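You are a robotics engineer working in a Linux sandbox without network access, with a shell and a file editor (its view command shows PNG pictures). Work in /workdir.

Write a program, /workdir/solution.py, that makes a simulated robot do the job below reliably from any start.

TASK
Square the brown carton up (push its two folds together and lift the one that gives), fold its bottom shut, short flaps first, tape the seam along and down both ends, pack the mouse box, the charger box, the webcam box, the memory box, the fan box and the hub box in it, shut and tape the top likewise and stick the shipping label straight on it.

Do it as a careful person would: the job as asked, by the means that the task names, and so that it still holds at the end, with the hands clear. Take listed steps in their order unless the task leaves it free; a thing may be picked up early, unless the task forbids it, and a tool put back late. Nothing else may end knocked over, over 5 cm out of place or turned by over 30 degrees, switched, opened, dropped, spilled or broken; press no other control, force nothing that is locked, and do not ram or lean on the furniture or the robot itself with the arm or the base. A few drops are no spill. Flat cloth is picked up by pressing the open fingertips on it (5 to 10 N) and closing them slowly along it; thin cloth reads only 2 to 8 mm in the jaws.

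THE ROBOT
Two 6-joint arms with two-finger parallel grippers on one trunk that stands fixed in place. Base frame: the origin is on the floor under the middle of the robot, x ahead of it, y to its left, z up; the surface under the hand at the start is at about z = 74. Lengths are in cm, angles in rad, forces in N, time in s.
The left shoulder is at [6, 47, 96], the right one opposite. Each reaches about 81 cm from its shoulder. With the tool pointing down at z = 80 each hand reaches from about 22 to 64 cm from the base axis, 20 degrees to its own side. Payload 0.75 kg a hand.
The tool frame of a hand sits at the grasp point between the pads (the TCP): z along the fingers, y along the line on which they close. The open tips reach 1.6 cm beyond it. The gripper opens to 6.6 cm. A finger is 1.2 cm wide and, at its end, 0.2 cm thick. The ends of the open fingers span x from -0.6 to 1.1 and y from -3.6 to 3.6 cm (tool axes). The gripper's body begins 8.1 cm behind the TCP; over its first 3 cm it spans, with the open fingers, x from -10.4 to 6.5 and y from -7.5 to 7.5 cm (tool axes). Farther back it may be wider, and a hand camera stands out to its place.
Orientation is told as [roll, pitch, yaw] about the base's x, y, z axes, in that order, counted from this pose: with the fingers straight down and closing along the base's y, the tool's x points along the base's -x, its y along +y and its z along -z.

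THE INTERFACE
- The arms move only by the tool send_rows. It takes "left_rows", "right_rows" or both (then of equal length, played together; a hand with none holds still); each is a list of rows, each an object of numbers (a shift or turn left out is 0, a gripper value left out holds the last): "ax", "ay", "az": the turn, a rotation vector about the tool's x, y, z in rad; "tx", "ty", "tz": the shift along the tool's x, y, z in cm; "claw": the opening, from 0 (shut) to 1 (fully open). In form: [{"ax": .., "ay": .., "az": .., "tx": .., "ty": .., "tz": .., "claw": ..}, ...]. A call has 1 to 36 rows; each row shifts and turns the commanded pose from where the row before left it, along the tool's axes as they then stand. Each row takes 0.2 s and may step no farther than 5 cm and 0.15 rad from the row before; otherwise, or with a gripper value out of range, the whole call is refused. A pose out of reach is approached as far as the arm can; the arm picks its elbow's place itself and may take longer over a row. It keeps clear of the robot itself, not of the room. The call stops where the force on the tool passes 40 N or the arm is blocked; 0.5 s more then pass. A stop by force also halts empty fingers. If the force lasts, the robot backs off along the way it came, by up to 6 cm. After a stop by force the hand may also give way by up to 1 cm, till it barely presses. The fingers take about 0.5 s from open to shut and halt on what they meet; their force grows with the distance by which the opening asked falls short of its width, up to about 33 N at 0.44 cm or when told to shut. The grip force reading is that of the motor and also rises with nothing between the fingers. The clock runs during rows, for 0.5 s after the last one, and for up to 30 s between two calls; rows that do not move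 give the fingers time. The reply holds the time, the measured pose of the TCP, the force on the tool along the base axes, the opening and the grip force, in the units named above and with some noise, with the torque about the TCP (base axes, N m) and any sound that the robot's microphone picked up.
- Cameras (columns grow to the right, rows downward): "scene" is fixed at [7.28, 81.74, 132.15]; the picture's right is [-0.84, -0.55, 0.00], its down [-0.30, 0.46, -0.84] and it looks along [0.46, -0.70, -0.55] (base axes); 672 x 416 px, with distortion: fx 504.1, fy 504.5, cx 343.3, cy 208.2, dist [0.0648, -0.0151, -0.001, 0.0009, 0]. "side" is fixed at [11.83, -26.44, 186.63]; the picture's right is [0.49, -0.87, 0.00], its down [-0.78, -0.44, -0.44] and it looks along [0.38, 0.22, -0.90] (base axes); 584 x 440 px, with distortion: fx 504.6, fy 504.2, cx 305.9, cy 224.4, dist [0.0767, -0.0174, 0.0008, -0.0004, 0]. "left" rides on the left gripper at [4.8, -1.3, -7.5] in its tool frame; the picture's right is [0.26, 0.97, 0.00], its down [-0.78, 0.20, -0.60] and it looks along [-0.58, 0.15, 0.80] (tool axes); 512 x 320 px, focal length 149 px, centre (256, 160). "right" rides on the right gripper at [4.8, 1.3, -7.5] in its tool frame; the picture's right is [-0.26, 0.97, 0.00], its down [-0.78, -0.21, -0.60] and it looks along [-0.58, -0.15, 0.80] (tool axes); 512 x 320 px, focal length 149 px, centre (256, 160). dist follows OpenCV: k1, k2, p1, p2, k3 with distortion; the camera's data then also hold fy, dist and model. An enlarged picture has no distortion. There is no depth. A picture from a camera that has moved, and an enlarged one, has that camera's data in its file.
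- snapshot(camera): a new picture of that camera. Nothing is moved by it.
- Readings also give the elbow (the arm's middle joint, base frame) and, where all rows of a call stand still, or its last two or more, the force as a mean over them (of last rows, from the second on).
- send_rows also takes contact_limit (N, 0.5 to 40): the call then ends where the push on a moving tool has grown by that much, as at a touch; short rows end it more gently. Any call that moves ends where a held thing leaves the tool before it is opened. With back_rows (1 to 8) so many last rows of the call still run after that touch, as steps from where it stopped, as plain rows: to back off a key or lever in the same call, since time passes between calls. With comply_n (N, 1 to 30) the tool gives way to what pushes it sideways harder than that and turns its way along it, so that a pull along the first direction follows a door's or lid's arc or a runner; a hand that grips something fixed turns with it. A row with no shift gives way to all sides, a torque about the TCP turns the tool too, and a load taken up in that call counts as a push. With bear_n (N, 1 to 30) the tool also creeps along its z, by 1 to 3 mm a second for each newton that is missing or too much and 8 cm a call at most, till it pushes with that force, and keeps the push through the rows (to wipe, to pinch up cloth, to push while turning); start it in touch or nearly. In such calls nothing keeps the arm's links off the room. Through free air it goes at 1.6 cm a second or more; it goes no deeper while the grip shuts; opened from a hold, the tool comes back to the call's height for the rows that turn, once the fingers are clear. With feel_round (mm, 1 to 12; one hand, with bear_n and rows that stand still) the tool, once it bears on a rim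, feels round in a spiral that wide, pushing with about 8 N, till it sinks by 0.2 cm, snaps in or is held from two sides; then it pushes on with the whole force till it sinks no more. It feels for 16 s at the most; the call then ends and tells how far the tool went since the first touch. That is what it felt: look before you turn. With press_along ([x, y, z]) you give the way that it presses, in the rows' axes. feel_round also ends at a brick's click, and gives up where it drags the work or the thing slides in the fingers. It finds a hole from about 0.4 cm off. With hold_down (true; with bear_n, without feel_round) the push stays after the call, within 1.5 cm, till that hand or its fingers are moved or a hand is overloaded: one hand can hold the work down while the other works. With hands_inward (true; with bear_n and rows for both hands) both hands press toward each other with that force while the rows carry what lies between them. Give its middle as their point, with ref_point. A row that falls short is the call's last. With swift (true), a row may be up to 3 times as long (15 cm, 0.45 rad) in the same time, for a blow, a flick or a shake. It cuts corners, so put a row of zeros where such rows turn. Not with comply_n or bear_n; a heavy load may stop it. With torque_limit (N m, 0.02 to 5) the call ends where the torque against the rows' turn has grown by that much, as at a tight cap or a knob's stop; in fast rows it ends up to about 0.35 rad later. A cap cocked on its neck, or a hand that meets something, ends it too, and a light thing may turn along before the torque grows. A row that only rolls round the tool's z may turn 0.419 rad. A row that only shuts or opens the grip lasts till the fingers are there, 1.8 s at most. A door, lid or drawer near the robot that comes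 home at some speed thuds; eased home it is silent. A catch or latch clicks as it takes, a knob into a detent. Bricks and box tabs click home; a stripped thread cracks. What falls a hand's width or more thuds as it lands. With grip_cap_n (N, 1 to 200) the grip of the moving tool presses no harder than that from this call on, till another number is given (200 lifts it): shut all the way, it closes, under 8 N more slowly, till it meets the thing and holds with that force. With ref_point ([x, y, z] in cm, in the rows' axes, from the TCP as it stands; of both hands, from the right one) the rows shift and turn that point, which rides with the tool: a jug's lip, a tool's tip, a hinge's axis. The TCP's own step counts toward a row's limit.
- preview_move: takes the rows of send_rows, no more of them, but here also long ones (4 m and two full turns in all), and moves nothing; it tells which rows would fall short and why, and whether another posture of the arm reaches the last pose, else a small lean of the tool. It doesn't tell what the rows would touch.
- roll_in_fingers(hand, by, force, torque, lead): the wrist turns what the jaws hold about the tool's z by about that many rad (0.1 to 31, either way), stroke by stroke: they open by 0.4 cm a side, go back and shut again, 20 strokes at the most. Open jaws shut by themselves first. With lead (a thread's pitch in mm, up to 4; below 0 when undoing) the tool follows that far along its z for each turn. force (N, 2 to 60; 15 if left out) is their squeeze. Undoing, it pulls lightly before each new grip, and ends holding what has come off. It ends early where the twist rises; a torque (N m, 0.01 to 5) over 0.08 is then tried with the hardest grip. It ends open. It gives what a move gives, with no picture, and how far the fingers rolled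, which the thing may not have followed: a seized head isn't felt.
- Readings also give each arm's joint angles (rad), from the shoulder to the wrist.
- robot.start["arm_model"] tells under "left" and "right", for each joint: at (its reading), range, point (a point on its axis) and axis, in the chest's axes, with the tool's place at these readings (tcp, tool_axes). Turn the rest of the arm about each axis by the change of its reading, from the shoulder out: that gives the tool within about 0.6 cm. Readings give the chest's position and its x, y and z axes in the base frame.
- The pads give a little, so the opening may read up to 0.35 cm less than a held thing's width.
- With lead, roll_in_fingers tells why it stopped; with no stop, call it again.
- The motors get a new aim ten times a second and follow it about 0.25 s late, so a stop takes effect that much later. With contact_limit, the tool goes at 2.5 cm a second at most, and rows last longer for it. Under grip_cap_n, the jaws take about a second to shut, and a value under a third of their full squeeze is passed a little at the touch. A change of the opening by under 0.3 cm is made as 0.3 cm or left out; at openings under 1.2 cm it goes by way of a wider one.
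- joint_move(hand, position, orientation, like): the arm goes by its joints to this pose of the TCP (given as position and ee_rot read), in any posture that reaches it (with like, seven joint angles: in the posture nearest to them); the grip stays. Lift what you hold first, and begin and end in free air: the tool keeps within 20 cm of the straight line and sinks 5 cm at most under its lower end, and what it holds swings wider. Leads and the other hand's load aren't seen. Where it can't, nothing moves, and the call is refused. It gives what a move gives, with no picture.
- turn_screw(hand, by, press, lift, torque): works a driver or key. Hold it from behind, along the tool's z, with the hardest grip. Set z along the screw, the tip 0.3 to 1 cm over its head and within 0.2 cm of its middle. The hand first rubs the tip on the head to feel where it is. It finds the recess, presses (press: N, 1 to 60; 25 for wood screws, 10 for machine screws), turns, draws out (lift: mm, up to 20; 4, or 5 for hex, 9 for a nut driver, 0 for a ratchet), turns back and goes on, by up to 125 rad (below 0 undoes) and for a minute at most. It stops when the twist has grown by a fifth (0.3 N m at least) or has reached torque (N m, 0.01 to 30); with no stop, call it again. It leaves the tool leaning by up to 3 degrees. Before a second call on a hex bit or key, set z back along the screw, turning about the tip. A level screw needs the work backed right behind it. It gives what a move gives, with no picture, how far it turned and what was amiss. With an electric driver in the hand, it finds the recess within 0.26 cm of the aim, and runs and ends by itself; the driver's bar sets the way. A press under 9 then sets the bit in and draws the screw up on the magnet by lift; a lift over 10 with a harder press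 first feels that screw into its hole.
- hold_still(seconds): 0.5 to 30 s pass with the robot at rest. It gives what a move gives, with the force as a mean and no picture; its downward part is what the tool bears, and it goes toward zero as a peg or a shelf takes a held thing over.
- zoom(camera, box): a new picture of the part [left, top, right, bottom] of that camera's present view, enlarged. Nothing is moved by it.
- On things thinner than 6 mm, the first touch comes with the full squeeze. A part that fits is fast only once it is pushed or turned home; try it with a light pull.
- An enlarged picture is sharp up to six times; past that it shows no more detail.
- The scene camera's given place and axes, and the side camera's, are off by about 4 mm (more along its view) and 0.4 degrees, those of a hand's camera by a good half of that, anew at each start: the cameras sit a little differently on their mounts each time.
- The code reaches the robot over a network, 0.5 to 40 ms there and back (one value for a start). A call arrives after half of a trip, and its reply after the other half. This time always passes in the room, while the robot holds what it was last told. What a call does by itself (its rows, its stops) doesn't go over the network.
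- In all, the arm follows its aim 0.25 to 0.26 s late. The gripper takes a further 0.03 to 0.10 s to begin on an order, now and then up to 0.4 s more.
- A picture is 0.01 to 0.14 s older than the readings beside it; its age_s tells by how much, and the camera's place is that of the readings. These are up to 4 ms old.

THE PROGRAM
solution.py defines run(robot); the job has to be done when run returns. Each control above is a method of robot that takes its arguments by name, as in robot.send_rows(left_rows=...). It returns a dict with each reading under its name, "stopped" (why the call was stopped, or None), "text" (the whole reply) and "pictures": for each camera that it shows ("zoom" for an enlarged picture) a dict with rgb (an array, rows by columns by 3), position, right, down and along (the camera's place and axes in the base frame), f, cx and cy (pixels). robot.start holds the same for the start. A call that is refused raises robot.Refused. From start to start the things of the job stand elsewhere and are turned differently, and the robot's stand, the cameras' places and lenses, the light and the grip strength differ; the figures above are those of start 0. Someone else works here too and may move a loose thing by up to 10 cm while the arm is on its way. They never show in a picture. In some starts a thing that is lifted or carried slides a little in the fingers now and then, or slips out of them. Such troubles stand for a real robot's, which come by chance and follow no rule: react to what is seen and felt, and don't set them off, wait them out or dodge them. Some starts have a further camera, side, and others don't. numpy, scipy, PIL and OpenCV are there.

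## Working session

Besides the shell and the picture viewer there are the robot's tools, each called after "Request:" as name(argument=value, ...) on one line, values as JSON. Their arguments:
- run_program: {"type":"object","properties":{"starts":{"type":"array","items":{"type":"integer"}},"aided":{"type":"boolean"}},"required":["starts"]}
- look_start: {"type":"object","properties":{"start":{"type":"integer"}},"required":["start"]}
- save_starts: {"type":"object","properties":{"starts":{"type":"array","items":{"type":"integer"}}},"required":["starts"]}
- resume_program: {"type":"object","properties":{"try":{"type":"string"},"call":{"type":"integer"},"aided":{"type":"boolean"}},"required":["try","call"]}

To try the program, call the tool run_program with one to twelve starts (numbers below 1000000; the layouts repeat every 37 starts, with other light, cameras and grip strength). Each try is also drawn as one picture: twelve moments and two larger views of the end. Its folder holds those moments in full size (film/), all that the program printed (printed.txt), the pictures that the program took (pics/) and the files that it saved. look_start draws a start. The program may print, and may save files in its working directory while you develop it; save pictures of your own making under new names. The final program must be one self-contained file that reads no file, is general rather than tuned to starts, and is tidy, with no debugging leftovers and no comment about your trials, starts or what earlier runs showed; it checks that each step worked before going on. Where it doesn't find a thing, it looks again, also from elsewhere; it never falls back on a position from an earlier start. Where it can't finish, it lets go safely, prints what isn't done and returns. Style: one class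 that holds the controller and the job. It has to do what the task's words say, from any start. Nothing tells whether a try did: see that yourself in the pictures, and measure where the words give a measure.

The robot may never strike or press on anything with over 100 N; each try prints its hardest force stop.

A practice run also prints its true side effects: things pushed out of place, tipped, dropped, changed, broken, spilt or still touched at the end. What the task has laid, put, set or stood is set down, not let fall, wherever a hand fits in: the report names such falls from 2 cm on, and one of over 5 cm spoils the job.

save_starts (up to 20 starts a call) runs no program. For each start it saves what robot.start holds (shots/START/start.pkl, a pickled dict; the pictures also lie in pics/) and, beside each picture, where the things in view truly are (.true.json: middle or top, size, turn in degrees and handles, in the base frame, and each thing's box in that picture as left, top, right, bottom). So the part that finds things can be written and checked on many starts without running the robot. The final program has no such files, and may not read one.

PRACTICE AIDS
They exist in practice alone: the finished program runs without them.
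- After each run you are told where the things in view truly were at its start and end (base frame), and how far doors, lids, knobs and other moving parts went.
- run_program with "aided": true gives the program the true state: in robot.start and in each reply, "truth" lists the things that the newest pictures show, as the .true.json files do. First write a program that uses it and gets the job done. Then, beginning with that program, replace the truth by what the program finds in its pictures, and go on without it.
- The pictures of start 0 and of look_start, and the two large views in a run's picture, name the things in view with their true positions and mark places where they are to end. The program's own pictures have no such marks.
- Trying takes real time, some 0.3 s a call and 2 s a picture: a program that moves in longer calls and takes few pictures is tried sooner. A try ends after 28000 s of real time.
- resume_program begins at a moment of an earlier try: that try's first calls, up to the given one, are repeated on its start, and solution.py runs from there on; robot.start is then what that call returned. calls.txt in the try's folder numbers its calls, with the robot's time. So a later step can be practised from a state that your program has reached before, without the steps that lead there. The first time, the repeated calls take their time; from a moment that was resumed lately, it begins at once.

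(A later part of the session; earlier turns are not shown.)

Request:
run_program(starts=[514,470,471,472,473,474], aided=true)

```text
start 514: the program ran to its end; ended at 350 s after 206 calls; force stops 0; side effects: none; picture: runs/149_start514/film.png
truly, at the start (base frame, cm): brown carton middle [43.0, 3.0, 74.2], turned -90.0 degrees; mouse box middle [32.8, 34.7, 75.9], turned -63.0 degrees; brown carton inside top [38.5, 3.0, 82.3], turned -90.0 degrees; charger box middle [46.7, 23.9, 75.7], turned -116.0 degrees; webcam box middle [62.1, 9.5, 76.3], turned -88.0 degrees; memory box middle [59.5, 31.5, 75.0], turned -46.0 degrees; fan box middle [53.1, 41.4, 75.2], turned 65.0 degrees; hub box middle [57.2, 20.2, 75.2], turned 110.0 degrees; shipping label middle [53.5, -47.5, 81.5], turned -90.0 degrees; brown carton back bottom flap middle [33.9, -13.0, 75.1], turned to 0.0 degrees (shut 90.0, open 0.0); brown carton front bottom flap middle [33.9, 3.0, 74.2], turned to 0.0 degrees (shut 90.0, open 0.0); brown carton left bottom flap middle [34.3, 6.0, 74.8], turned to 0.0 degrees (shut 90.0, open 0.0); brown carton right bottom flap middle [34.3, -16.0, 74.5], turned to -0.0 degrees (shut 90.0, open 0.0); brown carton back wall middle [43.0, -13.0, 75.1], turned to 178.0 degrees (shut 90.0, open 0.0); brown carton left wall middle [43.0, 6.0, 74.8], turned to 2.0 degrees (shut 90.0, open 0.0); brown carton back top flap middle [52.1, -13.0, 75.1], turned to 0.0 degrees (shut 90.0, open 0.0)
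truly, at the end (base frame, cm): brown carton middle [30.4, 1.7, 87.1], turned -90.0 degrees; mouse box middle [32.8, 34.7, 75.9], turned -63.0 degrees; brown carton inside top [38.6, 1.7, 91.6], turned -90.0 degrees; charger box middle [44.2, 41.1, 75.7], turned -102.0 degrees; webcam box middle [51.9, 52.9, 76.3], turned 30.0 degrees; memory box middle [59.5, 31.5, 75.0], turned -46.0 degrees; fan box middle [53.1, 41.4, 75.2], turned 65.0 degrees; hub box middle [44.5, 51.1, 75.2], turned -150.0 degrees; shipping label middle [53.5, -47.5, 81.5], turned -90.0 degrees; brown carton back bottom flap middle [46.7, 0.4, 96.3], turned to -0.2 degrees (shut 90.0, open 0.0); brown carton right bottom flap middle [38.5, -10.1, 95.9], turned to 0.1 degrees (shut 90.0, open 0.0); brown carton back wall middle [46.7, 0.4, 87.1], turned to 94.4 degrees (shut 90.0, open 0.0); brown carton right wall middle [38.5, -10.1, 87.1], turned to 85.6 degrees (shut 90.0, open 0.0); brown carton front bottom flap middle [30.4, 1.7, 96.3], turned to 0.1 degrees (shut 90.0, open 0.0); brown carton left bottom flap middle [38.6, 12.2, 95.9], turned to 0.6 degrees (shut 90.0, open 0.0); brown carton right top flap middle [38.5, -10.1, 78.4], turned to 0.0 degrees (shut 90.0, open 0.0)
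truly, parts that move: brown carton back bottom flap turns from 90 (shut) to 0 (open) degrees: 0 at the start, -2.9 to 2.4 on the way, -0.2 at the end; brown carton front bottom flap turns from 90 (shut) to 0 (open) degrees: 0 at the start, -1.6 to 0.4 on the way, 0.1 at the end; brown carton left bottom flap turns from 90 (shut) to 0 (open) degrees: 0 at the start, 0 to 2.3 on the way, 0.6 at the end; brown carton right bottom flap turns from 90 (shut) to 0 (open) degrees: -0 at the start, -0 to 0.1 on the way, 0.1 at the end; brown carton back wall turns from 90 (shut) to 0 (open) degrees: 178 at the start, 45 to 178 on the way, 94.4 at the end; brown carton left wall turns from 90 (shut) to 0 (open) degrees: 2 at the start, 2 to 92.7 on the way, 85.6 at the end; brown carton back top flap turns from 90 (shut) to 0 (open) degrees: 0 at the start, 0 to 0.1 on the way, 0.1 at the end; brown carton left top flap turns from 90 (shut) to 0 (open) degrees: 0 at the start, 0 to 0 on the way, 0 at the end
Trouble: the arm stopped short (stopped in row 8 (left hand): the held thing left the tool; the commanded pose is now the measured one)

start 470: the program ran to its end; ended at 376 s after 232 calls; force stops 0; side effects: none; picture: runs/149_start470/film.png
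truly, at the start (base frame, cm): brown carton middle [48.0, 8.0, 74.2], turned -90.0 degrees; mouse box middle [39.6, 31.2, 75.9], turned 97.0 degrees; brown carton inside top [43.5, 8.0, 82.3], turned -90.0 degrees; charger box middle [41.8, 43.3, 75.7], turned -13.0 degrees; webcam box middle [55.9, 46.7, 76.3], turned 176.0 degrees; memory box middle [52.3, 27.0, 75.0], turned 103.0 degrees; fan box middle [62.3, 28.8, 75.2], turned 166.0 degrees; hub box middle [70.2, 32.9, 75.2], turned 1.0 degrees; shipping label middle [58.5, -42.5, 81.5], turned -90.0 degrees; brown carton back bottom flap middle [38.9, -8.0, 75.1], turned to 0.0 degrees (shut 90.0, open 0.0); brown carton left bottom flap middle [39.3, 11.0, 74.8], turned to 0.0 degrees (shut 90.0, open 0.0); brown carton right bottom flap middle [39.3, -11.0, 74.5], turned to -0.0 degrees (shut 90.0, open 0.0); brown carton front bottom flap middle [38.9, 8.0, 74.2], turned to 0.0 degrees (shut 90.0, open 0.0); brown carton left wall middle [48.0, 11.0, 74.8], turned to 2.0 degrees (shut 90.0, open 0.0); brown carton back wall middle [48.0, -8.0, 75.1], turned to 178.0 degrees (shut 90.0, open 0.0); brown carton left top flap middle [56.7, 11.0, 74.8], turned to 0.0 degrees (shut 90.0, open 0.0)
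truly, at the end (base frame, cm): brown carton middle [30.3, 2.0, 87.1], turned -90.0 degrees; mouse box middle [38.5, 55.4, 75.9], turned -150.0 degrees; brown carton inside top [38.5, 2.0, 91.6], turned -90.0 degrees; charger box middle [41.8, 43.3, 75.7], turned -13.0 degrees; webcam box middle [55.9, 46.7, 76.3], turned 176.0 degrees; memory box middle [58.0, 57.1, 75.0], turned -180.0 degrees; fan box middle [48.8, 55.6, 75.2], turned 90.0 degrees; hub box middle [47.6, 62.7, 75.2], turned 87.0 degrees; shipping label middle [58.5, -42.5, 81.5], turned -90.0 degrees; brown carton left bottom flap middle [38.5, 12.3, 95.9], turned to 1.2 degrees (shut 90.0, open 0.0)
truly, parts that move: brown carton back bottom flap turns from 90 (shut) to 0 (open) degrees: 0 at the start, -2.4 to 1.9 on the way, 1.4 at the end; brown carton left bottom flap turns from 90 (shut) to 0 (open) degrees: 0 at the start, 0 to 2.6 on the way, 1.2 at the end; brown carton right bottom flap turns from 90 (shut) to 0 (open) degrees: -0 at the start, -0 to -0 on the way, 0 at the end; brown carton front bottom flap turns from 90 (shut) to 0 (open) degrees: 0 at the start, -1.3 to 0.1 on the way, 0.1 at the end; brown carton left wall turns from 90 (shut) to 0 (open) degrees: 2 at the start, 2 to 92.2 on the way, 92.2 at the end; brown carton back wall turns from 90 (shut) to 0 (open) degrees: 178 at the start, 45 to 178 on the way, 95.5 at the end; brown carton left top flap turns from 90 (shut) to 0 (open) degrees: 0 at the start, 0 to 0 on the way, 0 at the end; brown carton back top flap turns from 90 (shut) to 0 (open) degrees: 0 at the start, 0 to 2.4 on the way, 1.3 at the end
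Trouble: staged

start 471: the program ran to its end; ended at 390 s after 250 calls; force stops 0; side effects: none; picture: runs/149_start471/film.png
truly, at the start (base frame, cm): mouse box middle [43.1, 37.3, 75.9], turned -93.0 degrees; brown carton inside top [43.8, 14.4, 82.3], turned -78.0 degrees; charger box middle [50.4, 46.7, 75.7], turned 59.0 degrees; webcam box middle [46.0, 56.4, 76.3], turned 66.0 degrees; memory box middle [67.8, 45.5, 75.0], turned 128.0 degrees; fan box middle [59.8, 35.7, 75.2], turned 112.0 degrees; hub box middle [65.3, 21.3, 75.2], turned -141.0 degrees; shipping label middle [54.1, -37.0, 81.5], turned -103.0 degrees; brown carton back bottom flap middle [42.7, -2.3, 75.1], turned to 0.0 degrees (shut 90.0, open 0.0); brown carton right bottom flap middle [43.8, -5.1, 74.5], turned to -0.0 degrees (shut 90.0, open 0.0); brown carton front bottom flap middle [39.3, 13.3, 74.2], turned to 0.0 degrees (shut 90.0, open 0.0); brown carton left bottom flap middle [39.0, 16.4, 74.8], turned to 0.0 degrees (shut 90.0, open 0.0); brown carton back wall middle [51.6, -0.3, 75.1], turned to 178.0 degrees (shut 90.0, open 0.0); brown carton right wall middle [52.3, -3.3, 74.5], turned to 2.0 degrees (shut 90.0, open 0.0); brown carton left wall middle [47.5, 18.3, 74.8], turned to 2.0 degrees (shut 90.0, open 0.0); red tape gun middle [52.8, -18.9, 76.9], turned 8.0 degrees
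truly, at the end (base frame, cm): brown carton middle [30.2, 2.0, 87.1], turned -90.0 degrees; mouse box middle [57.9, 60.5, 75.9], turned -29.0 degrees; brown carton inside top [38.3, 2.0, 91.6], turned -90.0 degrees; charger box middle [50.4, 46.7, 75.7], turned 59.0 degrees; webcam box middle [46.0, 56.4, 76.3], turned 66.0 degrees; memory box middle [35.4, 58.8, 75.0], turned -150.0 degrees; fan box middle [59.8, 35.7, 75.2], turned 112.0 degrees; hub box middle [48.7, 63.3, 75.2], turned -119.0 degrees; shipping label middle [54.1, -37.0, 81.5], turned -103.0 degrees; brown carton back bottom flap middle [46.4, 0.3, 96.3], turned to 0.4 degrees (shut 90.0, open 0.0); brown carton right bottom flap middle [38.3, -10.0, 95.9], turned to 0.1 degrees (shut 90.0, open 0.0); brown carton back wall middle [46.5, 0.3, 87.1], turned to 96.0 degrees (shut 90.0, open 0.0); brown carton right wall middle [38.3, -10.0, 87.1], turned to 84.0 degrees (shut 90.0, open 0.0); brown carton front bottom flap middle [30.2, 2.0, 96.3], turned to 0.2 degrees (shut 90.0, open 0.0); brown carton left bottom flap middle [38.3, 12.3, 95.9], turned to 0.7 degrees (shut 90.0, open 0.0); brown carton back top flap middle [46.5, 0.3, 78.0], turned to 0.0 degrees (shut 90.0, open 0.0)
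truly, parts that move: brown carton back bottom flap turns from 90 (shut) to 0 (open) degrees: 0 at the start, -2.6 to 1.2 on the way, 0.4 at the end; brown carton right bottom flap turns from 90 (shut) to 0 (open) degrees: -0 at the start, -0 to 0.1 on the way, 0.1 at the end; brown carton front bottom flap turns from 90 (shut) to 0 (open) degrees: 0 at the start, -1 to 0.3 on the way, 0.2 at the end; brown carton left bottom flap turns from 90 (shut) to 0 (open) degrees: 0 at the start, 0 to 2.3 on the way, 0.7 at the end; brown carton back wall turns from 90 (shut) to 0 (open) degrees: 178 at the start, 45 to 178 on the way, 96 at the end; brown carton right wall turns from 90 (shut) to 0 (open) degrees: 2 at the start, 2 to 135 on the way, 84 at the end; brown carton left wall turns from 90 (shut) to 0 (open) degrees: 2 at the start, 2 to 92.2 on the way, 88.8 at the end; brown carton left top flap turns from 90 (shut) to 0 (open) degrees: 0 at the start, 0 to 0 on the way, 0 at the end
Trouble: staged

start 472: the program ran to its end; ended at 433 s after 286 calls; force stops 0; side effects: none; picture: runs/149_start472/film.png
truly, at the start (base frame, cm): mouse box middle [40.0, 28.1, 75.9], turned -119.0 degrees; brown carton inside top [42.9, 9.4, 82.3], turned -98.0 degrees; charger box middle [29.3, 25.0, 75.7], turned 173.0 degrees; webcam box middle [64.3, 20.5, 76.3], turned 125.0 degrees; memory box middle [31.8, 48.2, 75.0], turned -36.0 degrees; fan box middle [64.6, 10.6, 75.2], turned 151.0 degrees; hub box middle [54.6, 27.8, 75.2], turned -88.0 degrees; shipping label middle [63.7, -44.0, 81.5], turned -117.0 degrees; brown carton left bottom flap middle [39.1, 12.9, 74.8], turned to 0.0 degrees (shut 90.0, open 0.0); brown carton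 back bottom flap middle [36.1, -5.8, 75.1], turned to 0.0 degrees (shut 90.0, open 0.0); brown carton left wall middle [47.8, 11.8, 74.8], turned to 2.0 degrees (shut 90.0, open 0.0); brown carton right bottom flap middle [36.1, -8.9, 74.5], turned to -0.0 degrees (shut 90.0, open 0.0); brown carton front bottom flap middle [38.3, 10.0, 74.2], turned to 0.0 degrees (shut 90.0, open 0.0); brown carton back wall middle [45.2, -7.1, 75.1], turned to 178.0 degrees (shut 90.0, open 0.0); brown carton left top flap middle [56.4, 10.6, 74.8], turned to 0.0 degrees (shut 90.0, open 0.0); brown carton right wall middle [44.8, -10.1, 74.5], turned to 2.0 degrees (shut 90.0, open 0.0)
truly, at the end (base frame, cm): brown carton middle [30.0, 1.7, 87.1], turned -91.0 degrees; mouse box middle [49.7, 58.9, 75.9], turned -59.0 degrees; brown carton inside top [38.2, 1.7, 91.6], turned -91.0 degrees; charger box middle [58.9, 52.9, 75.7], turned 91.0 degrees; webcam box middle [49.6, 46.6, 76.3], turned -119.0 degrees; memory box middle [31.8, 48.2, 75.0], turned -36.0 degrees; fan box middle [59.2, 43.9, 75.2], turned -119.0 degrees; hub box middle [37.8, 57.3, 75.2], turned -60.0 degrees; shipping label middle [63.7, -44.0, 81.5], turned -117.0 degrees; brown carton back bottom flap middle [46.3, 0.1, 96.3], turned to 0.2 degrees (shut 90.0, open 0.0); brown carton right bottom flap middle [38.0, -10.2, 95.9], turned to -0.0 degrees (shut 90.0, open 0.0); brown carton back wall middle [46.3, 0.1, 87.1], turned to 95.2 degrees (shut 90.0, open 0.0); brown carton right wall middle [38.0, -10.2, 87.1], turned to 84.8 degrees (shut 90.0, open 0.0); brown carton front bottom flap middle [30.0, 1.7, 96.3], turned to 0.2 degrees (shut 90.0, open 0.0); brown carton left bottom flap middle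 [38.3, 12.1, 95.9], turned to 0.7 degrees (shut 90.0, open 0.0); brown carton right top flap middle [38.0, -10.2, 78.4], turned to -0.0 degrees (shut 90.0, open 0.0)
truly, parts that move: brown carton left bottom flap turns from 90 (shut) to 0 (open) degrees: 0 at the start, 0 to 1.8 on the way, 0.7 at the end; brown carton back bottom flap turns from 90 (shut) to 0 (open) degrees: 0 at the start, -2.5 to 1.3 on the way, 0.2 at the end; brown carton left wall turns from 90 (shut) to 0 (open) degrees: 2 at the start, 2 to 92.1 on the way, 87.4 at the end; brown carton right bottom flap turns from 90 (shut) to 0 (open) degrees: -0 at the start, -0 to -0 on the way, -0 at the end; brown carton front bottom flap turns from 90 (shut) to 0 (open) degrees: 0 at the start, -0.8 to 0.2 on the way, 0.2 at the end; brown carton back wall turns from 90 (shut) to 0 (open) degrees: 178 at the start, 45 to 178 on the way, 95.2 at the end; brown carton left top flap turns from 90 (shut) to 0 (open) degrees: 0 at the start, 0 to 0 on the way, 0 at the end; brown carton right wall turns from 90 (shut) to 0 (open) degrees: 2 at the start, 2 to 135 on the way, 84.8 at the end
Trouble: staged

start 473: the program ran to its end; ended at 397 s after 258 calls; force stops 0; side effects: none; picture: runs/149_start473/film.png
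truly, at the start (base frame, cm): brown carton middle [29.1, 9.5, 74.2], turned -84.0 degrees; mouse box middle [37.3, 31.7, 75.9], turned 145.0 degrees; brown carton inside top [24.7, 9.0, 82.3], turned -84.0 degrees; charger box middle [59.5, 39.1, 75.7], turned 117.0 degrees; webcam box middle [54.4, 5.7, 76.3], turned -129.0 degrees; memory box middle [40.9, 48.8, 75.0], turned 78.0 degrees; fan box middle [63.4, 26.6, 75.2], turned 158.0 degrees; hub box middle [49.1, 21.9, 75.2], turned -41.0 degrees; shipping label middle [37.5, -44.7, 81.5], turned -105.0 degrees; brown carton back wall middle [30.9, -6.4, 75.1], turned to 178.0 degrees (shut 90.0, open 0.0); brown carton back top flap middle [39.9, -5.4, 75.1], turned to 0.0 degrees (shut 90.0, open 0.0); brown carton back bottom flap middle [21.8, -7.4, 75.1], turned to 0.0 degrees (shut 90.0, open 0.0); brown carton front top flap middle [38.2, 10.5, 74.2], turned to 0.0 degrees (shut 90.0, open 0.0); brown carton left top flap middle [37.4, 13.5, 74.8], turned to 0.0 degrees (shut 90.0, open 0.0); brown carton left wall middle [28.8, 12.5, 74.8], turned to 2.0 degrees (shut 90.0, open 0.0); red tape gun middle [45.8, -24.9, 76.9], turned -7.0 degrees
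truly, at the end (base frame, cm): brown carton middle [30.0, 0.1, 87.1], turned -90.0 degrees; mouse box middle [53.0, 60.4, 75.9], turned 180.0 degrees; brown carton inside top [38.1, 0.1, 91.6], turned -90.0 degrees; charger box middle [59.5, 39.1, 75.7], turned 117.0 degrees; webcam box middle [59.2, 51.6, 76.3], turned -28.0 degrees; memory box middle [40.9, 48.8, 75.0], turned 78.0 degrees; fan box middle [35.1, 60.3, 75.2], turned 90.0 degrees; hub box middle [44.1, 57.4, 75.2], turned 31.0 degrees; shipping label middle [37.5, -44.7, 81.5], turned -105.0 degrees; brown carton back bottom flap middle [46.3, -0.9, 96.3], turned to 0.2 degrees (shut 90.0, open 0.0); brown carton right bottom flap middle [38.2, -11.6, 95.9], turned to 0.0 degrees (shut 90.0, open 0.0); brown carton back wall middle [46.3, -0.9, 87.1], turned to 93.8 degrees (shut 90.0, open 0.0); brown carton right wall middle [38.2, -11.6, 87.1], turned to 86.2 degrees (shut 90.0, open 0.0); brown carton front bottom flap middle [30.0, 0.1, 96.3], turned to -0.0 degrees (shut 90.0, open 0.0); brown carton left bottom flap middle [38.1, 10.7, 95.9], turned to 0.7 degrees (shut 90.0, open 0.0); brown carton left wall middle [38.1, 10.8, 87.1], turned to 86.2 degrees (shut 90.0, open 0.0)
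truly, parts that move: brown carton back wall turns from 90 (shut) to 0 (open) degrees: 178 at the start, 45 to 178 on the way, 93.8 at the end; brown carton back top flap turns from 90 (shut) to 0 (open) degrees: 0 at the start, 0 to 0 on the way, 0 at the end; brown carton back bottom flap turns from 90 (shut) to 0 (open) degrees: 0 at the start, -2.7 to 8.7 on the way, 0.2 at the end; brown carton front top flap turns from 90 (shut) to 0 (open) degrees: 0 at the start, 0 to 0.5 on the way, 0.5 at the end; brown carton left top flap turns from 90 (shut) to 0 (open) degrees: 0 at the start, 0 to 0 on the way, 0 at the end; brown carton left wall turns from 90 (shut) to 0 (open) degrees: 2 at the start, 2 to 92.1 on the way, 86.2 at the end; brown carton left bottom flap turns from 90 (shut) to 0 (open) degrees: 0 at the start, 0 to 2.2 on the way, 0.7 at the end; brown carton front bottom flap turns from 90 (shut) to 0 (open) degrees: 0 at the start, -1.2 to 0.2 on the way, -0 at the end
Trouble: staged

start 474: the program ran to its end; ended at 482 s after 312 calls; force stops 0; side effects: none; picture: runs/149_start474/film.png
truly, at the start (base frame, cm): brown carton middle [45.2, 17.3, 74.2], turned -92.0 degrees; mouse box middle [32.7, 36.4, 75.9], turned 46.0 degrees; brown carton inside top [40.7, 17.5, 82.3], turned -92.0 degrees; charger box middle [32.3, 59.6, 75.7], turned -149.0 degrees; webcam box middle [46.5, 38.4, 76.3], turned -137.0 degrees; memory box middle [54.6, 60.9, 75.0], turned 110.0 degrees; fan box middle [56.0, 36.6, 75.2], turned 7.0 degrees; hub box middle [49.0, 51.1, 75.2], turned -24.0 degrees; shipping label middle [43.2, -32.7, 81.5], turned -106.0 degrees; brown carton back bottom flap middle [35.4, 1.7, 75.1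], turned to 0.0 degrees (shut 90.0, open 0.0); brown carton back wall middle [44.5, 1.3, 75.1], turned to 178.0 degrees (shut 90.0, open 0.0); brown carton front bottom flap middle [36.1, 17.7, 74.2], turned to 0.0 degrees (shut 90.0, open 0.0); brown carton left bottom flap middle [36.6, 20.7, 74.8], turned to 0.0 degrees (shut 90.0, open 0.0); brown carton left wall middle [45.3, 20.3, 74.8], turned to 2.0 degrees (shut 90.0, open 0.0); red tape gun middle [43.1, -16.9, 76.9], turned -2.0 degrees; brown carton back top flap middle [53.7, 1.0, 75.1], turned to 0.0 degrees (shut 90.0, open 0.0)
truly, at the end (base frame, cm): brown carton middle [33.7, 7.2, 87.1], turned -95.0 degrees; mouse box middle [59.6, 45.7, 75.9], turned 91.0 degrees; brown carton inside top [41.8, 6.4, 91.6], turned -95.0 degrees; charger box middle [32.3, 59.6, 75.7], turned -149.0 degrees; webcam box middle [59.5, 54.6, 76.3], turned -59.0 degrees; memory box middle [54.6, 60.9, 75.0], turned 110.0 degrees; fan box middle [41.3, 61.8, 75.2], turned 150.0 degrees; hub box middle [49.0, 51.1, 75.2], turned -24.0 degrees; shipping label middle [43.2, -32.7, 81.5], turned -106.0 degrees; label feeder middle [45.7, -33.5, 77.7], turned -106.0 degrees; brown carton left bottom flap middle [42.9, 17.4, 95.9], turned to 1.0 degrees (shut 90.0, open 0.0); brown carton left wall middle [42.9, 17.4, 87.1], turned to 88.9 degrees (shut 90.0, open 0.0)
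truly, parts that move: brown carton back bottom flap turns from 90 (shut) to 0 (open) degrees: 0 at the start, -2.3 to 2.7 on the way, -0.6 at the end; brown carton back wall turns from 90 (shut) to 0 (open) degrees: 178 at the start, 45 to 178 on the way, 91.1 at the end; brown carton front bottom flap turns from 90 (shut) to 0 (open) degrees: 0 at the start, -0.9 to 0.3 on the way, 0 at the end; brown carton left bottom flap turns from 90 (shut) to 0 (open) degrees: 0 at the start, 0 to 2.2 on the way, 1 at the end; brown carton left wall turns from 90 (shut) to 0 (open) degrees: 2 at the start, 2 to 92.2 on the way, 88.9 at the end; brown carton back top flap turns from 90 (shut) to 0 (open) degrees: 0 at the start, 0 to 1 on the way, 1 at the end; brown carton left top flap turns from 90 (shut) to 0 (open) degrees: 0 at the start, 0 to 0.1 on the way, 0.1 at the end; brown carton front top flap turns from 90 (shut) to 0 (open) degrees: 0 at the start, 0 to 0.4 on the way, 0.4 at the end
Trouble: staged
Trouble: a pose is out of reach
Trouble: a pose is out of reach
Trouble: a pose is out of reach
Trouble: a pose is out of reach
Trouble: a pose is out of reach
Not done: stand it up
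```

```bash
cd /workdir; for n in 514 470 471 472 473 474; do echo "=== $n"; sed -n '/STEP 3/,$p' runs/149_start$n/log.txt | grep -E "carry_tube|INJECT|RECOVER|ERROR|MISS|lower|spot carton|STOPPED" | cut -c1-210 | head -18; done; grep -n "STOPPED" -B6 -A3 runs/149_start514/log.txt | cut -c1-200
```

```text
=== 514
   193 spot carton tube [46.4  12.19 82.34] yaw -99.9 [-2.  0.  0.  0.  0.] q0.84 c0.64 moved 0.0 | err [ 0.15 -0.22 -0.  ] 0.1 bab=-0 bat=0 baw=88 frb=-0 leb=1 lew=92 rib=0 rit=0 riw=92 | hover:1318 pinch:1805
    . 200 t345 r [ 46.5  -4.2 102.4] lag[ 0.  -0.2 -0.2] F[-8. -7. -4.] w0.24 carry_tube:1822 carry_tube:8 stand_up:1832
    . 201 t347 r [46.5 -4.1 98.5] lag[ 0.1 -0.1 -0.1] F[3. 1. 2.] w0.24 carry_tube:1823 carry_tube:8 stand_up:1832
   206 spot carton tube [38.63  0.84 87.1 ] yaw -90.3 [4. 0. 0. 0. 0.] q0.87 c0.52 moved 0.9 | err [ 0.1  -0.21  0.  ] -0.3 bab=-0 bat=0 baw=94 frb=0 leb=1 lew=86 rib=0 rit=0 riw=86 | stand_up:1835
=== 470
   214 spot carton tube [46.32 13.86 82.34] yaw -100.2 [-2.  0.  0.  0.  0.] q0.86 c0.62 moved 0.0 | err [ 0.27 -0.13  0.  ] -0.2 bab=0 bat=0 baw=88 frb=-0 leb=1 lew=92 rib=0 rit=-0 riw=92 | hover:1318 pinch:18
    . 218 t350 r [ 46.3  -4.1 102.4] lag[-0.1 -0.1 -0.2] F[-9. -7. -4.] w0.24 carry_tube:1822 carry_tube:11 stand_up:1832
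    . 219 t352 r [47.  -4.  98.4] lag[ 0.5 -0.   2.3] F[ 4. -1. 20.] w0.24 carry_tube:1823 carry_tube:11 stand_up:1832
INJECT {'centre': [30.7, 2.0, 87.4], 'yaw': -90.0, 'tilt': 91}
ERROR 3 220 RuntimeError('staged') ['stand_up:1832', 'carry_tube:18']
RECOVER 220
    . 223 t356 r [47.  -4.  98.5] lag[ 0.3 -0.2  1.6] F[-7. -6.  6.] w0.24 lower:1103 free_hand:2310 recover:2340
   230 spot carton tube [38.66  0.43 87.2 ] yaw -90.7 [-2.  3. -1.  2. -1.] q0.71 c0.35 moved 0.5 | err [ 0.21 -1.76  0.1 ] -0.7 bab=1 bat=1 baw=96 frb=0 leb=1 rib=0 rit=-0 riw=84 | recover:2348 recover:2485 <g
   232 spot carton tube [38.67  1.03 87.2 ] yaw -90.5 [ 5.  3. -1.  2. -1.] q0.91 c0.39 moved 0.6 | err [ 0.26 -0.14  0.1 ] -0.5 bab=1 baw=96 frb=0 leb=1 rib=0 rit=-0 riw=84 | stand_up:1835
=== 471
   210 spot carton tube [46.57 14.52 82.34] yaw -98.7 [-2.  0.  0.  0.  0.] q0.85 c0.66 moved 0.0 | err [ 0.02 -0.21 -0.  ] 0.3 bab=0 bat=0 baw=88 frb=-0 leb=1 lew=92 rib=0 rit=0 riw=92 | hover:1318 pinch:1805 
    . 215 t333 r [34.8 12.2 93.5] lag[ 0.1 -0.1 -1. ] F[ 2.  8. -5.] w0.24 carry_tube:1822 carry_tube:14 stand_up:1832
    . 216 t336 r [ 35.1   7.4 100.1] lag[-0.  -0.  -0.9] F[ 1.  8. -4.] w0.24 carry_tube:1823 carry_tube:14 stand_up:1832
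INJECT {'centre': [40.9, 10.5, 80.9], 'yaw': -99.0, 'tilt': 19}
ERROR 3 217 RuntimeError('staged') ['stand_up:1832', 'carry_tube:18']
RECOVER 217
    . 221 t342 r [34.7  7.4 99.8] lag[-0.1 -0.  -0.1] F[1. 1. 1.] w0.24 lower:1103 free_hand:2310 recover:2340
    . 222 t342 r [34.4  7.5 98.6] lag[-0.1  0.1 -0.1] F[1. 1. 1.] w0.24 lower:1103 free_hand:2310 recover:2340
    . 223 t343 r [34.1  7.6 97.4] lag[-0.   0.1 -0.1] F[0. 1. 1.] w0.24 lower:1103 free_hand:2310 recover:2340
    . 224 t344 r [33.7  7.6 96.1] lag[-0.   0.1 -0.2] F[1. 0. 1.] w0.24 lower:1103 free_hand:2310 recover:2340
    . 225 t345 r [33.3  7.6 94.9] lag[-0.1  0.  -0.2] F[0. 0. 1.] w0.24 lower:1103 free_hand:2310 recover:2340
    . 226 t346 r [33.   7.6 93.8] lag[-0.1 -0.  -0.3] F[0. 1. 1.] w0.24 lower:1103 free_hand:2310 recover:2340
    . 227 t347 r [32.5  7.6 92.7] lag[-0.2 -0.  -0.1] F[-0. -2.  3.] w0.24 lower:1103 free_hand:2310 recover:2340
    . 228 t348 r [32.3  7.7 91.7] lag[-0.1  0.1  0. ] F[-0. -6.  2.] w0.24 lower:1103 free_hand:2310 recover:2340
    . 229 t349 r [31.9  7.8 90.6] lag[-0.1  0.1  0.1] F[-2. -6.  3.] w0.24 lower:1103 free_hand:2310 recover:2340
   236 spot carton tube [43.63  9.62 82.29] yaw -99.6 [-2.  6.  1.  0.  4.] q0.84 c0.64 moved 0.2 | err [-0.12 -1.11 -0.05] -0.6 bab=1 bat=0 baw=91 frb=0 leb=1 lew=89 rib=0 riw=89 | recover:2348 recover:2485 <g
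   240 spot carton tube [43.63  9.62 82.29] yaw -99.5 [-2.  6.  1.  0.  4.] q0.79 c0.57 moved 0.0 | err [-0.13 -1.11 -0.05] -0.5 bab=1 bat=0 baw=91 frb=0 leb=1 lew=89 rib=0 riw=89 | hover:1318 pinch:1805 stand_
    . 244 t385 r [ 46.5  -4.1 102.5] lag[ 0.  -0.1 -0.1] F[-8. -6. -4.] w0.24 carry_tube:1822 carry_tube:8 stand_up:1832
=== 472
   248 spot carton tube [46.64 13.97 82.34] yaw -100.3 [-2.  0.  0.  0.  0.] q0.83 c0.71 moved 0.0 | err [ 0.48 -0.24  0.  ] -0.3 bab=0 bat=0 baw=88 frb=-0 leb=1 lew=92 rib=-0 rit=-0 riw=92 | hover:1318 pinch:1
    . 252 t378 r [34.9 11.8 93.6] lag[ 0.2 -0.3 -0.9] F[ 2.  9. -5.] w0.26 carry_tube:1822 carry_tube:14 stand_up:1832
    . 253 t380 r [34.8  9.6 97.1] lag[-0.  -0.  -0.8] F[ 2.  9. -4.] w0.26 carry_tube:1823 carry_tube:14 stand_up:1832
    . 254 t381 r [34.8  9.6 97.3] lag[ 0.  -0.1 -0.7] F[ 2.  8. -3.] w1.98 grip:1025 carry_tube:15 stand_up:1832
    . 256 t385 r [34.8  9.5 97.2] lag[-0.  -0.1 -0.7] F[ 2.  6. -1.] w0.26 grip:1025 carry_tube:15 stand_up:1832
INJECT {'centre': [43.2, 12.1, 79.0], 'yaw': -104.0, 'tilt': 11}
ERROR 3 257 RuntimeError('staged') ['stand_up:1832', 'carry_tube:18']
RECOVER 257
    . 260 t390 r [34.4  9.6 96.4] lag[-0.2 -0.  -0.3] F[ 1. -0.  2.] w0.26 lower:1103 free_hand:2310 recover:2340
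    . 261 t390 r [34.1  9.6 95.2] lag[-0.2 -0.  -0.3] F[-0.  0.  0.] w0.26 lower:1103 free_hand:2310 recover:2340
    . 262 t392 r [33.9  9.5 93.9] lag[-0.1 -0.1 -0.3] F[1. 2. 1.] w0.26 lower:1103 free_hand:2310 recover:2340
    . 263 t392 r [33.6  9.4 92.5] lag[-0.1 -0.2 -0.5] F[-0. -4.  2.] w0.26 lower:1103 free_hand:2310 recover:2340
    . 264 t393 r [33.3  9.6 91.7] lag[-0.3 -0.1 -0.1] F[ 0. -6.  1.] w0.26 lower:1103 free_hand:2310 recover:2340
    . 265 t394 r [33.1  9.7 90.7] lag[-0.2  0.   0.2] F[-1. -7.  2.] w0.26 lower:1103 free_hand:2310 recover:2340
   272 spot carton tube [44.88 11.   82.29] yaw -104.9 [-2.  5.  2.  1.  4.] q0.73 c0.46 moved 0.6 | err [ 0.1  -1.41 -0.05] 0.1 bab=1 baw=93 frb=0 leb=1 lew=87 rib=-0 rit=-0 riw=87 | recover:2348 recover:2485 
   276 spot carton tube [44.83 11.04 82.29] yaw -104.6 [-2.  5.  2.  1.  4.] q0.74 c0.58 moved 0.1 | err [ 0.05 -1.38 -0.05] 0.4 bab=1 bat=0 baw=93 frb=0 leb=1 lew=87 rib=-0 riw=87 | hover:1318 pinch:1805 stand
    . 280 t428 r [ 46.5  -4.4 102.4] lag[ 0.  -0.4 -0.2] F[-8. -6. -4.] w0.26 carry_tube:1822 carry_tube:8 stand_up:1832
    . 281 t430 r [46.6 -4.2 98.6] lag[ 0.1 -0.2 -0. ] F[ 1. -1.  2.] w0.26 carry_tube:1823 carry_tube:8 stand_up:1832
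=== 473
   215 spot carton tube [46.65 14.59 82.34] yaw -99.8 [-2.  0.  0.  0.  0.] q0.84 c0.66 moved 0.0 | err [ 0.2  -0.19  0.  ] 0.2 bab=0 bat=0 baw=88 frb=-0 leb=1 lew=92 rib=0 rit=0 riw=92 | hover:1318 pinch:1805 
    . 222 t348 r [ 35.8   4.4 104. ] lag[ 0.   0.  -0.6] F[ 2.  8. -2.] w0.26 carry_tube:1822 carry_tube:14 stand_up:1832
    . 223 t351 r [ 41.2  -0.2 105.1] lag[-0.2 -0.  -0.5] F[-5. -7. -5.] w0.26 carry_tube:1823 carry_tube:14 stand_up:1832
    . 224 t352 r [ 41.2  -0.2 105.2] lag[-0.2 -0.  -0.4] F[-2. -4. -2.] w1.95 grip:1025 carry_tube:15 stand_up:1832
    . 226 t356 r [ 41.3  -0.1 105.3] lag[-0.1  0.1 -0.4] F[-2. -2.  1.] w0.26 grip:1025 carry_tube:15 stand_up:1832
INJECT {'centre': [32.9, 3.9, 85.8], 'yaw': -93.0, 'tilt': 65}
ERROR 3 227 RuntimeError('staged') ['stand_up:1832', 'carry_tube:18']
RECOVER 227
    . 230 t360 r [ 42.1  -0.4 104.9] lag[-0.1 -0.1  0.1] F[-5. -7. -0.] w0.26 lower:1103 free_hand:2310 recover:2340
    . 231 t361 r [ 43.1  -0.5 104.3] lag[ 0.  -0.1  0.5] F[-5. -6.  1.] w0.26 lower:1103 free_hand:2310 recover:2340
    . 232 t362 r [ 44.1  -0.6 103.8] lag[ 0.3 -0.1  0.8] F[-4. -5.  3.] w0.26 lower:1103 free_hand:2310 recover:2340
    . 233 t363 r [ 45.2  -0.9 103.2] lag[ 0.6 -0.3  1.2] F[-2. -6.  6.] w0.30 lower:1103 free_hand:2310 recover:2340
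    . 234 t364 r [ 45.4  -0.8 101.2] lag[-0.1 -0.   0.1] F[-6. -7.  0.] w0.26 lower:1103 free_hand:2310 recover:2340
    . 235 t365 r [ 46.3  -0.9 101. ] lag[-0.  -0.   0.8] F[-8. -8.  5.] w0.26 lower:1103 free_hand:2310 recover:2340
    . 236 t366 r [ 47.2  -0.9 101.1] lag[0.  0.  1.8] F[-8. -8.  8.] w0.26 lower:1103 free_hand:2310 recover:2340
   244 spot carton tube [39.69  4.06 87.2 ] yaw -94.4 [-2. -3.  5.  2. -1.] q0.83 c0.60 moved 0.6 | err [ 0.25 -0.2   0.1 ] -0.4 bab=1 baw=93 frb=-0 leb=1 lew=87 rib=0 riw=87 | recover:2348 recover:2485 <genexp
   248 spot carton tube [39.68  4.09 87.2 ] yaw -94.4 [-2. -3.  5.  2. -1.] q0.82 c0.64 moved 0.0 | err [ 0.23 -0.18  0.1 ] -0.4 bab=1 baw=93 frb=-0 leb=1 lew=87 rib=0 riw=87 | hover:1318 pinch:1805 stand_up:18
    . 252 t393 r [ 46.4  -3.9 102. ] lag[-0.1  0.1 -0.6] F[10.  8.  0.] w0.26 carry_tube:1822 carry_tube:8 stand_up:1832
=== 474
   206 spot carton tube [46.65 15.3  82.34] yaw -98.7 [-2.  0.  0.  0.  0.] q0.83 c0.62 moved 0.0 | err [ 0.11 -0.41  0.  ] 0.3 bab=0 bat=0 baw=88 frb=-0 leb=1 lew=92 rib=0 rit=0 riw=92 | hover:1318 pinch:1805 
    . 210 t331 r [ 35.8   5.1 103.8] lag[-0.   0.  -0.8] F[ 3.  7. -2.] w0.23 carry_tube:1822 carry_tube:14 stand_up:1832
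    . 211 t333 r [ 39.1   2.3 105.1] lag[ 0.1 -0.  -0.6] F[-1.  0. -3.] w0.23 carry_tube:1823 carry_tube:14 stand_up:1832
INJECT {'centre': [35.1, 6.7, 85.7], 'yaw': -96.0, 'tilt': 48}
ERROR 3 212 RuntimeError('staged') ['stand_up:1832', 'carry_tube:18']
RECOVER 212
    . 215 t338 r [ 40.1   2.1 104.8] lag[ 0.  -0.1 -0.2] F[-3. -6. -4.] w0.23 lower:1103 free_hand:2310 recover:2340
    . 216 t339 r [ 41.   2. 104.] lag[ 0.  -0.1 -0.3] F[-5. -6. -3.] w0.23 lower:1103 free_hand:2310 recover:2340
    . 217 t340 r [ 42.1   1.7 103.6] lag[ 0.1 -0.2 -0. ] F[-4. -6. -1.] w0.23 lower:1103 free_hand:2310 recover:2340
    . 218 t341 r [ 43.2   1.6 103.2] lag[ 0.3 -0.2  0.3] F[-5. -6. -2.] w0.23 lower:1103 free_hand:2310 recover:2340
    . 219 t342 r [ 44.2   1.5 102.7] lag[ 0.3 -0.2  0.5] F[-4. -6.  0.] w0.25 lower:1103 free_hand:2310 recover:2340
    . 220 t343 r [ 45.3   1.3 102.3] lag[ 0.4 -0.2  0.9] F[-4. -5.  3.] w0.25 lower:1103 free_hand:2310 recover:2340
    . 221 t344 r [ 46.    1.3 101. ] lag[ 0.  -0.1  0.2] F[-5. -6. -1.] w0.23 lower:1103 free_hand:2310 recover:2340
    . 222 t345 r [ 46.9   1.2 100.1] lag[-0.  -0.   0.1] F[-7. -7. -2.] w0.23 lower:1103 free_hand:2310 recover:2340
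    . 223 t346 r [47.9  1.  99.3] lag[ 0.  -0.1 -0.1] F[-8. -7. -2.] w0.23 lower:1103 free_hand:2310 recover:2340
    . 224 t347 r [48.9  0.9 98.6] lag[ 0.  -0.1 -0.1] F[-9. -6. -3.] w0.23 lower:1103 free_hand:2310 recover:2340
   231 spot carton tube [41.51  5.8  87.2 ] yaw -96.4 [-2.  0. -0.  1. -0.] q0.85 c0.60 moved 0.4 | err [ 0.18 -0.7   0.1 ] -0.4 bab=0 baw=90 frb=0 leb=1 lew=90 rib=0 riw=90 | recover:2348 recover:2485 <genexpr
   235 spot carton tube [41.51  5.8  87.2 ] yaw -96.2 [-2.  0. -0.  1. -0.] q0.85 c0.53 moved 0.0 | err [ 0.18 -0.73  0.1 ] -0.2 bab=0 baw=90 frb=0 leb=1 lew=90 rib=0 riw=90 | hover:1318 pinch:1805 stand_up:182
54-   90 spot charger charger [46.79 23.75 75.7 ] yaw -25.6 q1.00 c0.73 moved 0.0 | err [ 0.09 -0.15  0.  ] 0.4 tilt 0 | hover:1318 close_in:1326 take_box:1497
55-    . 91 t169 l [46.7 23.7 79.8] lag[-0.1 -0.1  0. ] F[ 3. -1.  2.] w6.60 close_in:1327 take_box:1497 move_box:1617
56-   94 spot charger charger [46.79 23.75 75.7 ] yaw -25.7 q1.00 c0.70 moved 0.0 | err [ 0.09 -0.15  0.  ] 0.3 tilt 0 | close_in:1329 take_box:1497 move_box:1617
57-    . 95 t171 l [46.6 23.8 76.8] lag[-0.2 -0.  -0. ] F[-1. -0.  2.] w6.60 take_box:1500 move_box:1617 make_room:1626
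58-    . 96 t172 l [46.7 23.7 76.8] lag[-0.1 -0.1 -0. ] F[-4.  2.  5.] w4.73 grip:1025 take_box:1503 move_box:1617
59-    . 97 t173 l [46.7 23.7 83.6] lag[-0.1 -0.  -0.2] F[-1.  1. -5.] w4.73 take_box:1510 move_box:1617 make_room:1626
60:  STOPPED 98 stopped in row 8 (left hand): the held thing left the tool; the commanded pose is now the measured one
61-    . 98 t177 l [40.7 47.7 85.3] lag[0. 0. 0.] F[1. 0. 0.] w0.00 travel:1183 approach:1194 set_box_down:1524
62-ERROR 1 98 RuntimeError('the arm stopped short (stopped in row 8 (left hand): the held thing left the tool; the commanded pose is now the measured one)') ['make_room:1626', 'move_box:1618', 'set_bo
63-RECOVER 98
```

```bash
cd /workdir && sed -n '/STEP 3/,$p' runs/149_start474/log.txt | grep -E "ERROR" | cut -c1-210 | head -4; for n in 514 470 473; do c=$(grep carry_tube runs/149_start$n/log.txt | tail -1 | awk '{print $2}'); echo $n $c; awk -v c=$c '$1>=c-3 && $1<=c+2 {printf "%s %s %s wish:",$1,$2,$3; for(i=5;i<=10;i++) printf " %.2f",$i; print ""}' runs/149_start$n/joints.txt; done; grep -n "LOWEST\|HIGHEST" p/a_geo.py | head -4; grep -n "^def backward" -A32 p/a_geo.py
```

```text
ERROR 3 212 RuntimeError('staged') ['stand_up:1832', 'carry_tube:18']
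ERROR 3 239 RuntimeError('a pose is out of reach') ['stand_up:1832', 'carry_tube:8', 'carry_tube:1822', 'move:1097']
ERROR 3 257 RuntimeError('a pose is out of reach') ['stand_up:1832', 'carry_tube:8', 'carry_tube:1822', 'move:1097']
ERROR 3 274 RuntimeError('a pose is out of reach') ['stand_up:1832', 'carry_tube:8', 'carry_tube:1822', 'move:1097']
514 201
198 right move wish: 1.38 0.90 1.38 -2.03 1.07 0.81
199 right grip wish: 1.38 0.90 1.38 -2.03 1.07 0.81
200 right move wish: 0.68 0.57 0.98 0.46 1.20 -0.96
201 right move wish: 0.68 0.57 1.10 0.48 1.09 -1.03
202 right grip wish: 0.68 0.57 1.10 0.48 1.09 -1.03
203 right move wish: 0.63 0.48 1.09 0.48 1.20 -1.03
470 3
3 left travel wish: 0.30 -0.40 1.95 -0.00 1.60 -0.00
4 right travel wish: -0.30 -0.40 1.95 0.00 1.60 0.00
473 253
250 right move wish: 0.70 0.67 0.92 0.50 1.11 -0.93
251 right grip wish: 0.70 0.67 0.92 0.50 1.11 -0.93
252 right move wish: 0.65 0.56 0.98 0.54 1.22 -1.03
253 right move wish: 0.65 0.57 1.10 0.56 1.10 -1.10
254 right grip wish: 0.65 0.57 1.10 0.56 1.10 -1.10
255 right move wish: 0.60 0.47 1.10 0.56 1.22 -1.09
171:LOWEST = vec(-3.054, -1.815, .5, -3.054, -1.8326, -3.054)
172:HIGHEST = vec(3.054, 1.2217, 3.1067, 3.054, 2.199, 3.054)
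212:    return joints if (joints > LOWEST + margin).all() and (joints < HIGHEST - margin).all() else None
192:def backward(hand, pose, error, near=None, margin=.03):
193-    """The joints for a pose, in the posture nearest to the given joints; None if it is out of reach."""
194-    base = turn(error[9:12])
195-    wrist = base.T @ (pose[0] - WRIST_TO_TOOL * pose[1][:, 2] - SHOULDER[hand] - error[6:9])
196-    span = norm(wrist)
197-    if not 5 < span < UPPER_ARM + FOREARM - .15:
198-        return None
199-    lean = np.arctan2(norm(wrist[:2]), wrist[2])
200-    upper = lean - np.arccos((UPPER_ARM ** 2 + span ** 2 - FOREARM ** 2) / (2 * UPPER_ARM * span)) - ELBOW_OFFSET
201-    lower = lean + np.arccos((FOREARM ** 2 + span ** 2 - UPPER_ARM ** 2) / (2 * FOREARM * span))
202-    end = (base @ turn(UP * heading(wrist)) @ turn(ACROSS * (lower - np.pi / 2))).T @ pose[1] @ FLANGE.T
203-    roll, pitch = np.arctan2(end[1, 0], -end[2, 0]), np.arccos(np.clip(end[0, 0], -1, 1))
204-    spin = np.arctan2(end[0, 1], end[0, 2])
205-    postures = [vec(heading(wrist), upper, lower - upper, *rest) - error[:6]
206-                for rest in ((roll, pitch, spin), (wrap(roll + np.pi), -pitch, wrap(spin + np.pi)))]
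207-    joints = postures[0]
208-    if near is not None:
209-        for posture in postures:
210-            posture[3::2] = near[3::2] + wrap(posture[3::2] - near[3::2])
211-        joints = min(postures, key=lambda posture: np.abs(posture - near).sum())
212-    return joints if (joints > LOWEST + margin).all() and (joints < HIGHEST - margin).all() else None
213-
214-
215-def sag_and_friction(hand, joints, load):
216-    """How far the soft joints hang from their aim, and how far they trail it."""
217-    (tool, axes), elbow, wrist, spins = forward(hand, joints)
218-    pivots = np.array([SHOULDER[hand], SHOULDER[hand], elbow, wrist, wrist, wrist])
219-
220-    def levers(point):
221-        return (np.cross(UP, point - pivots) * spins).sum(1) / 30
222-
223-    gripper = levers(wrist + 8 * axes[:, 2])
224-    weight = gripper[1] + levers(wrist)[1] + .7 * levers(elbow)[1]
```

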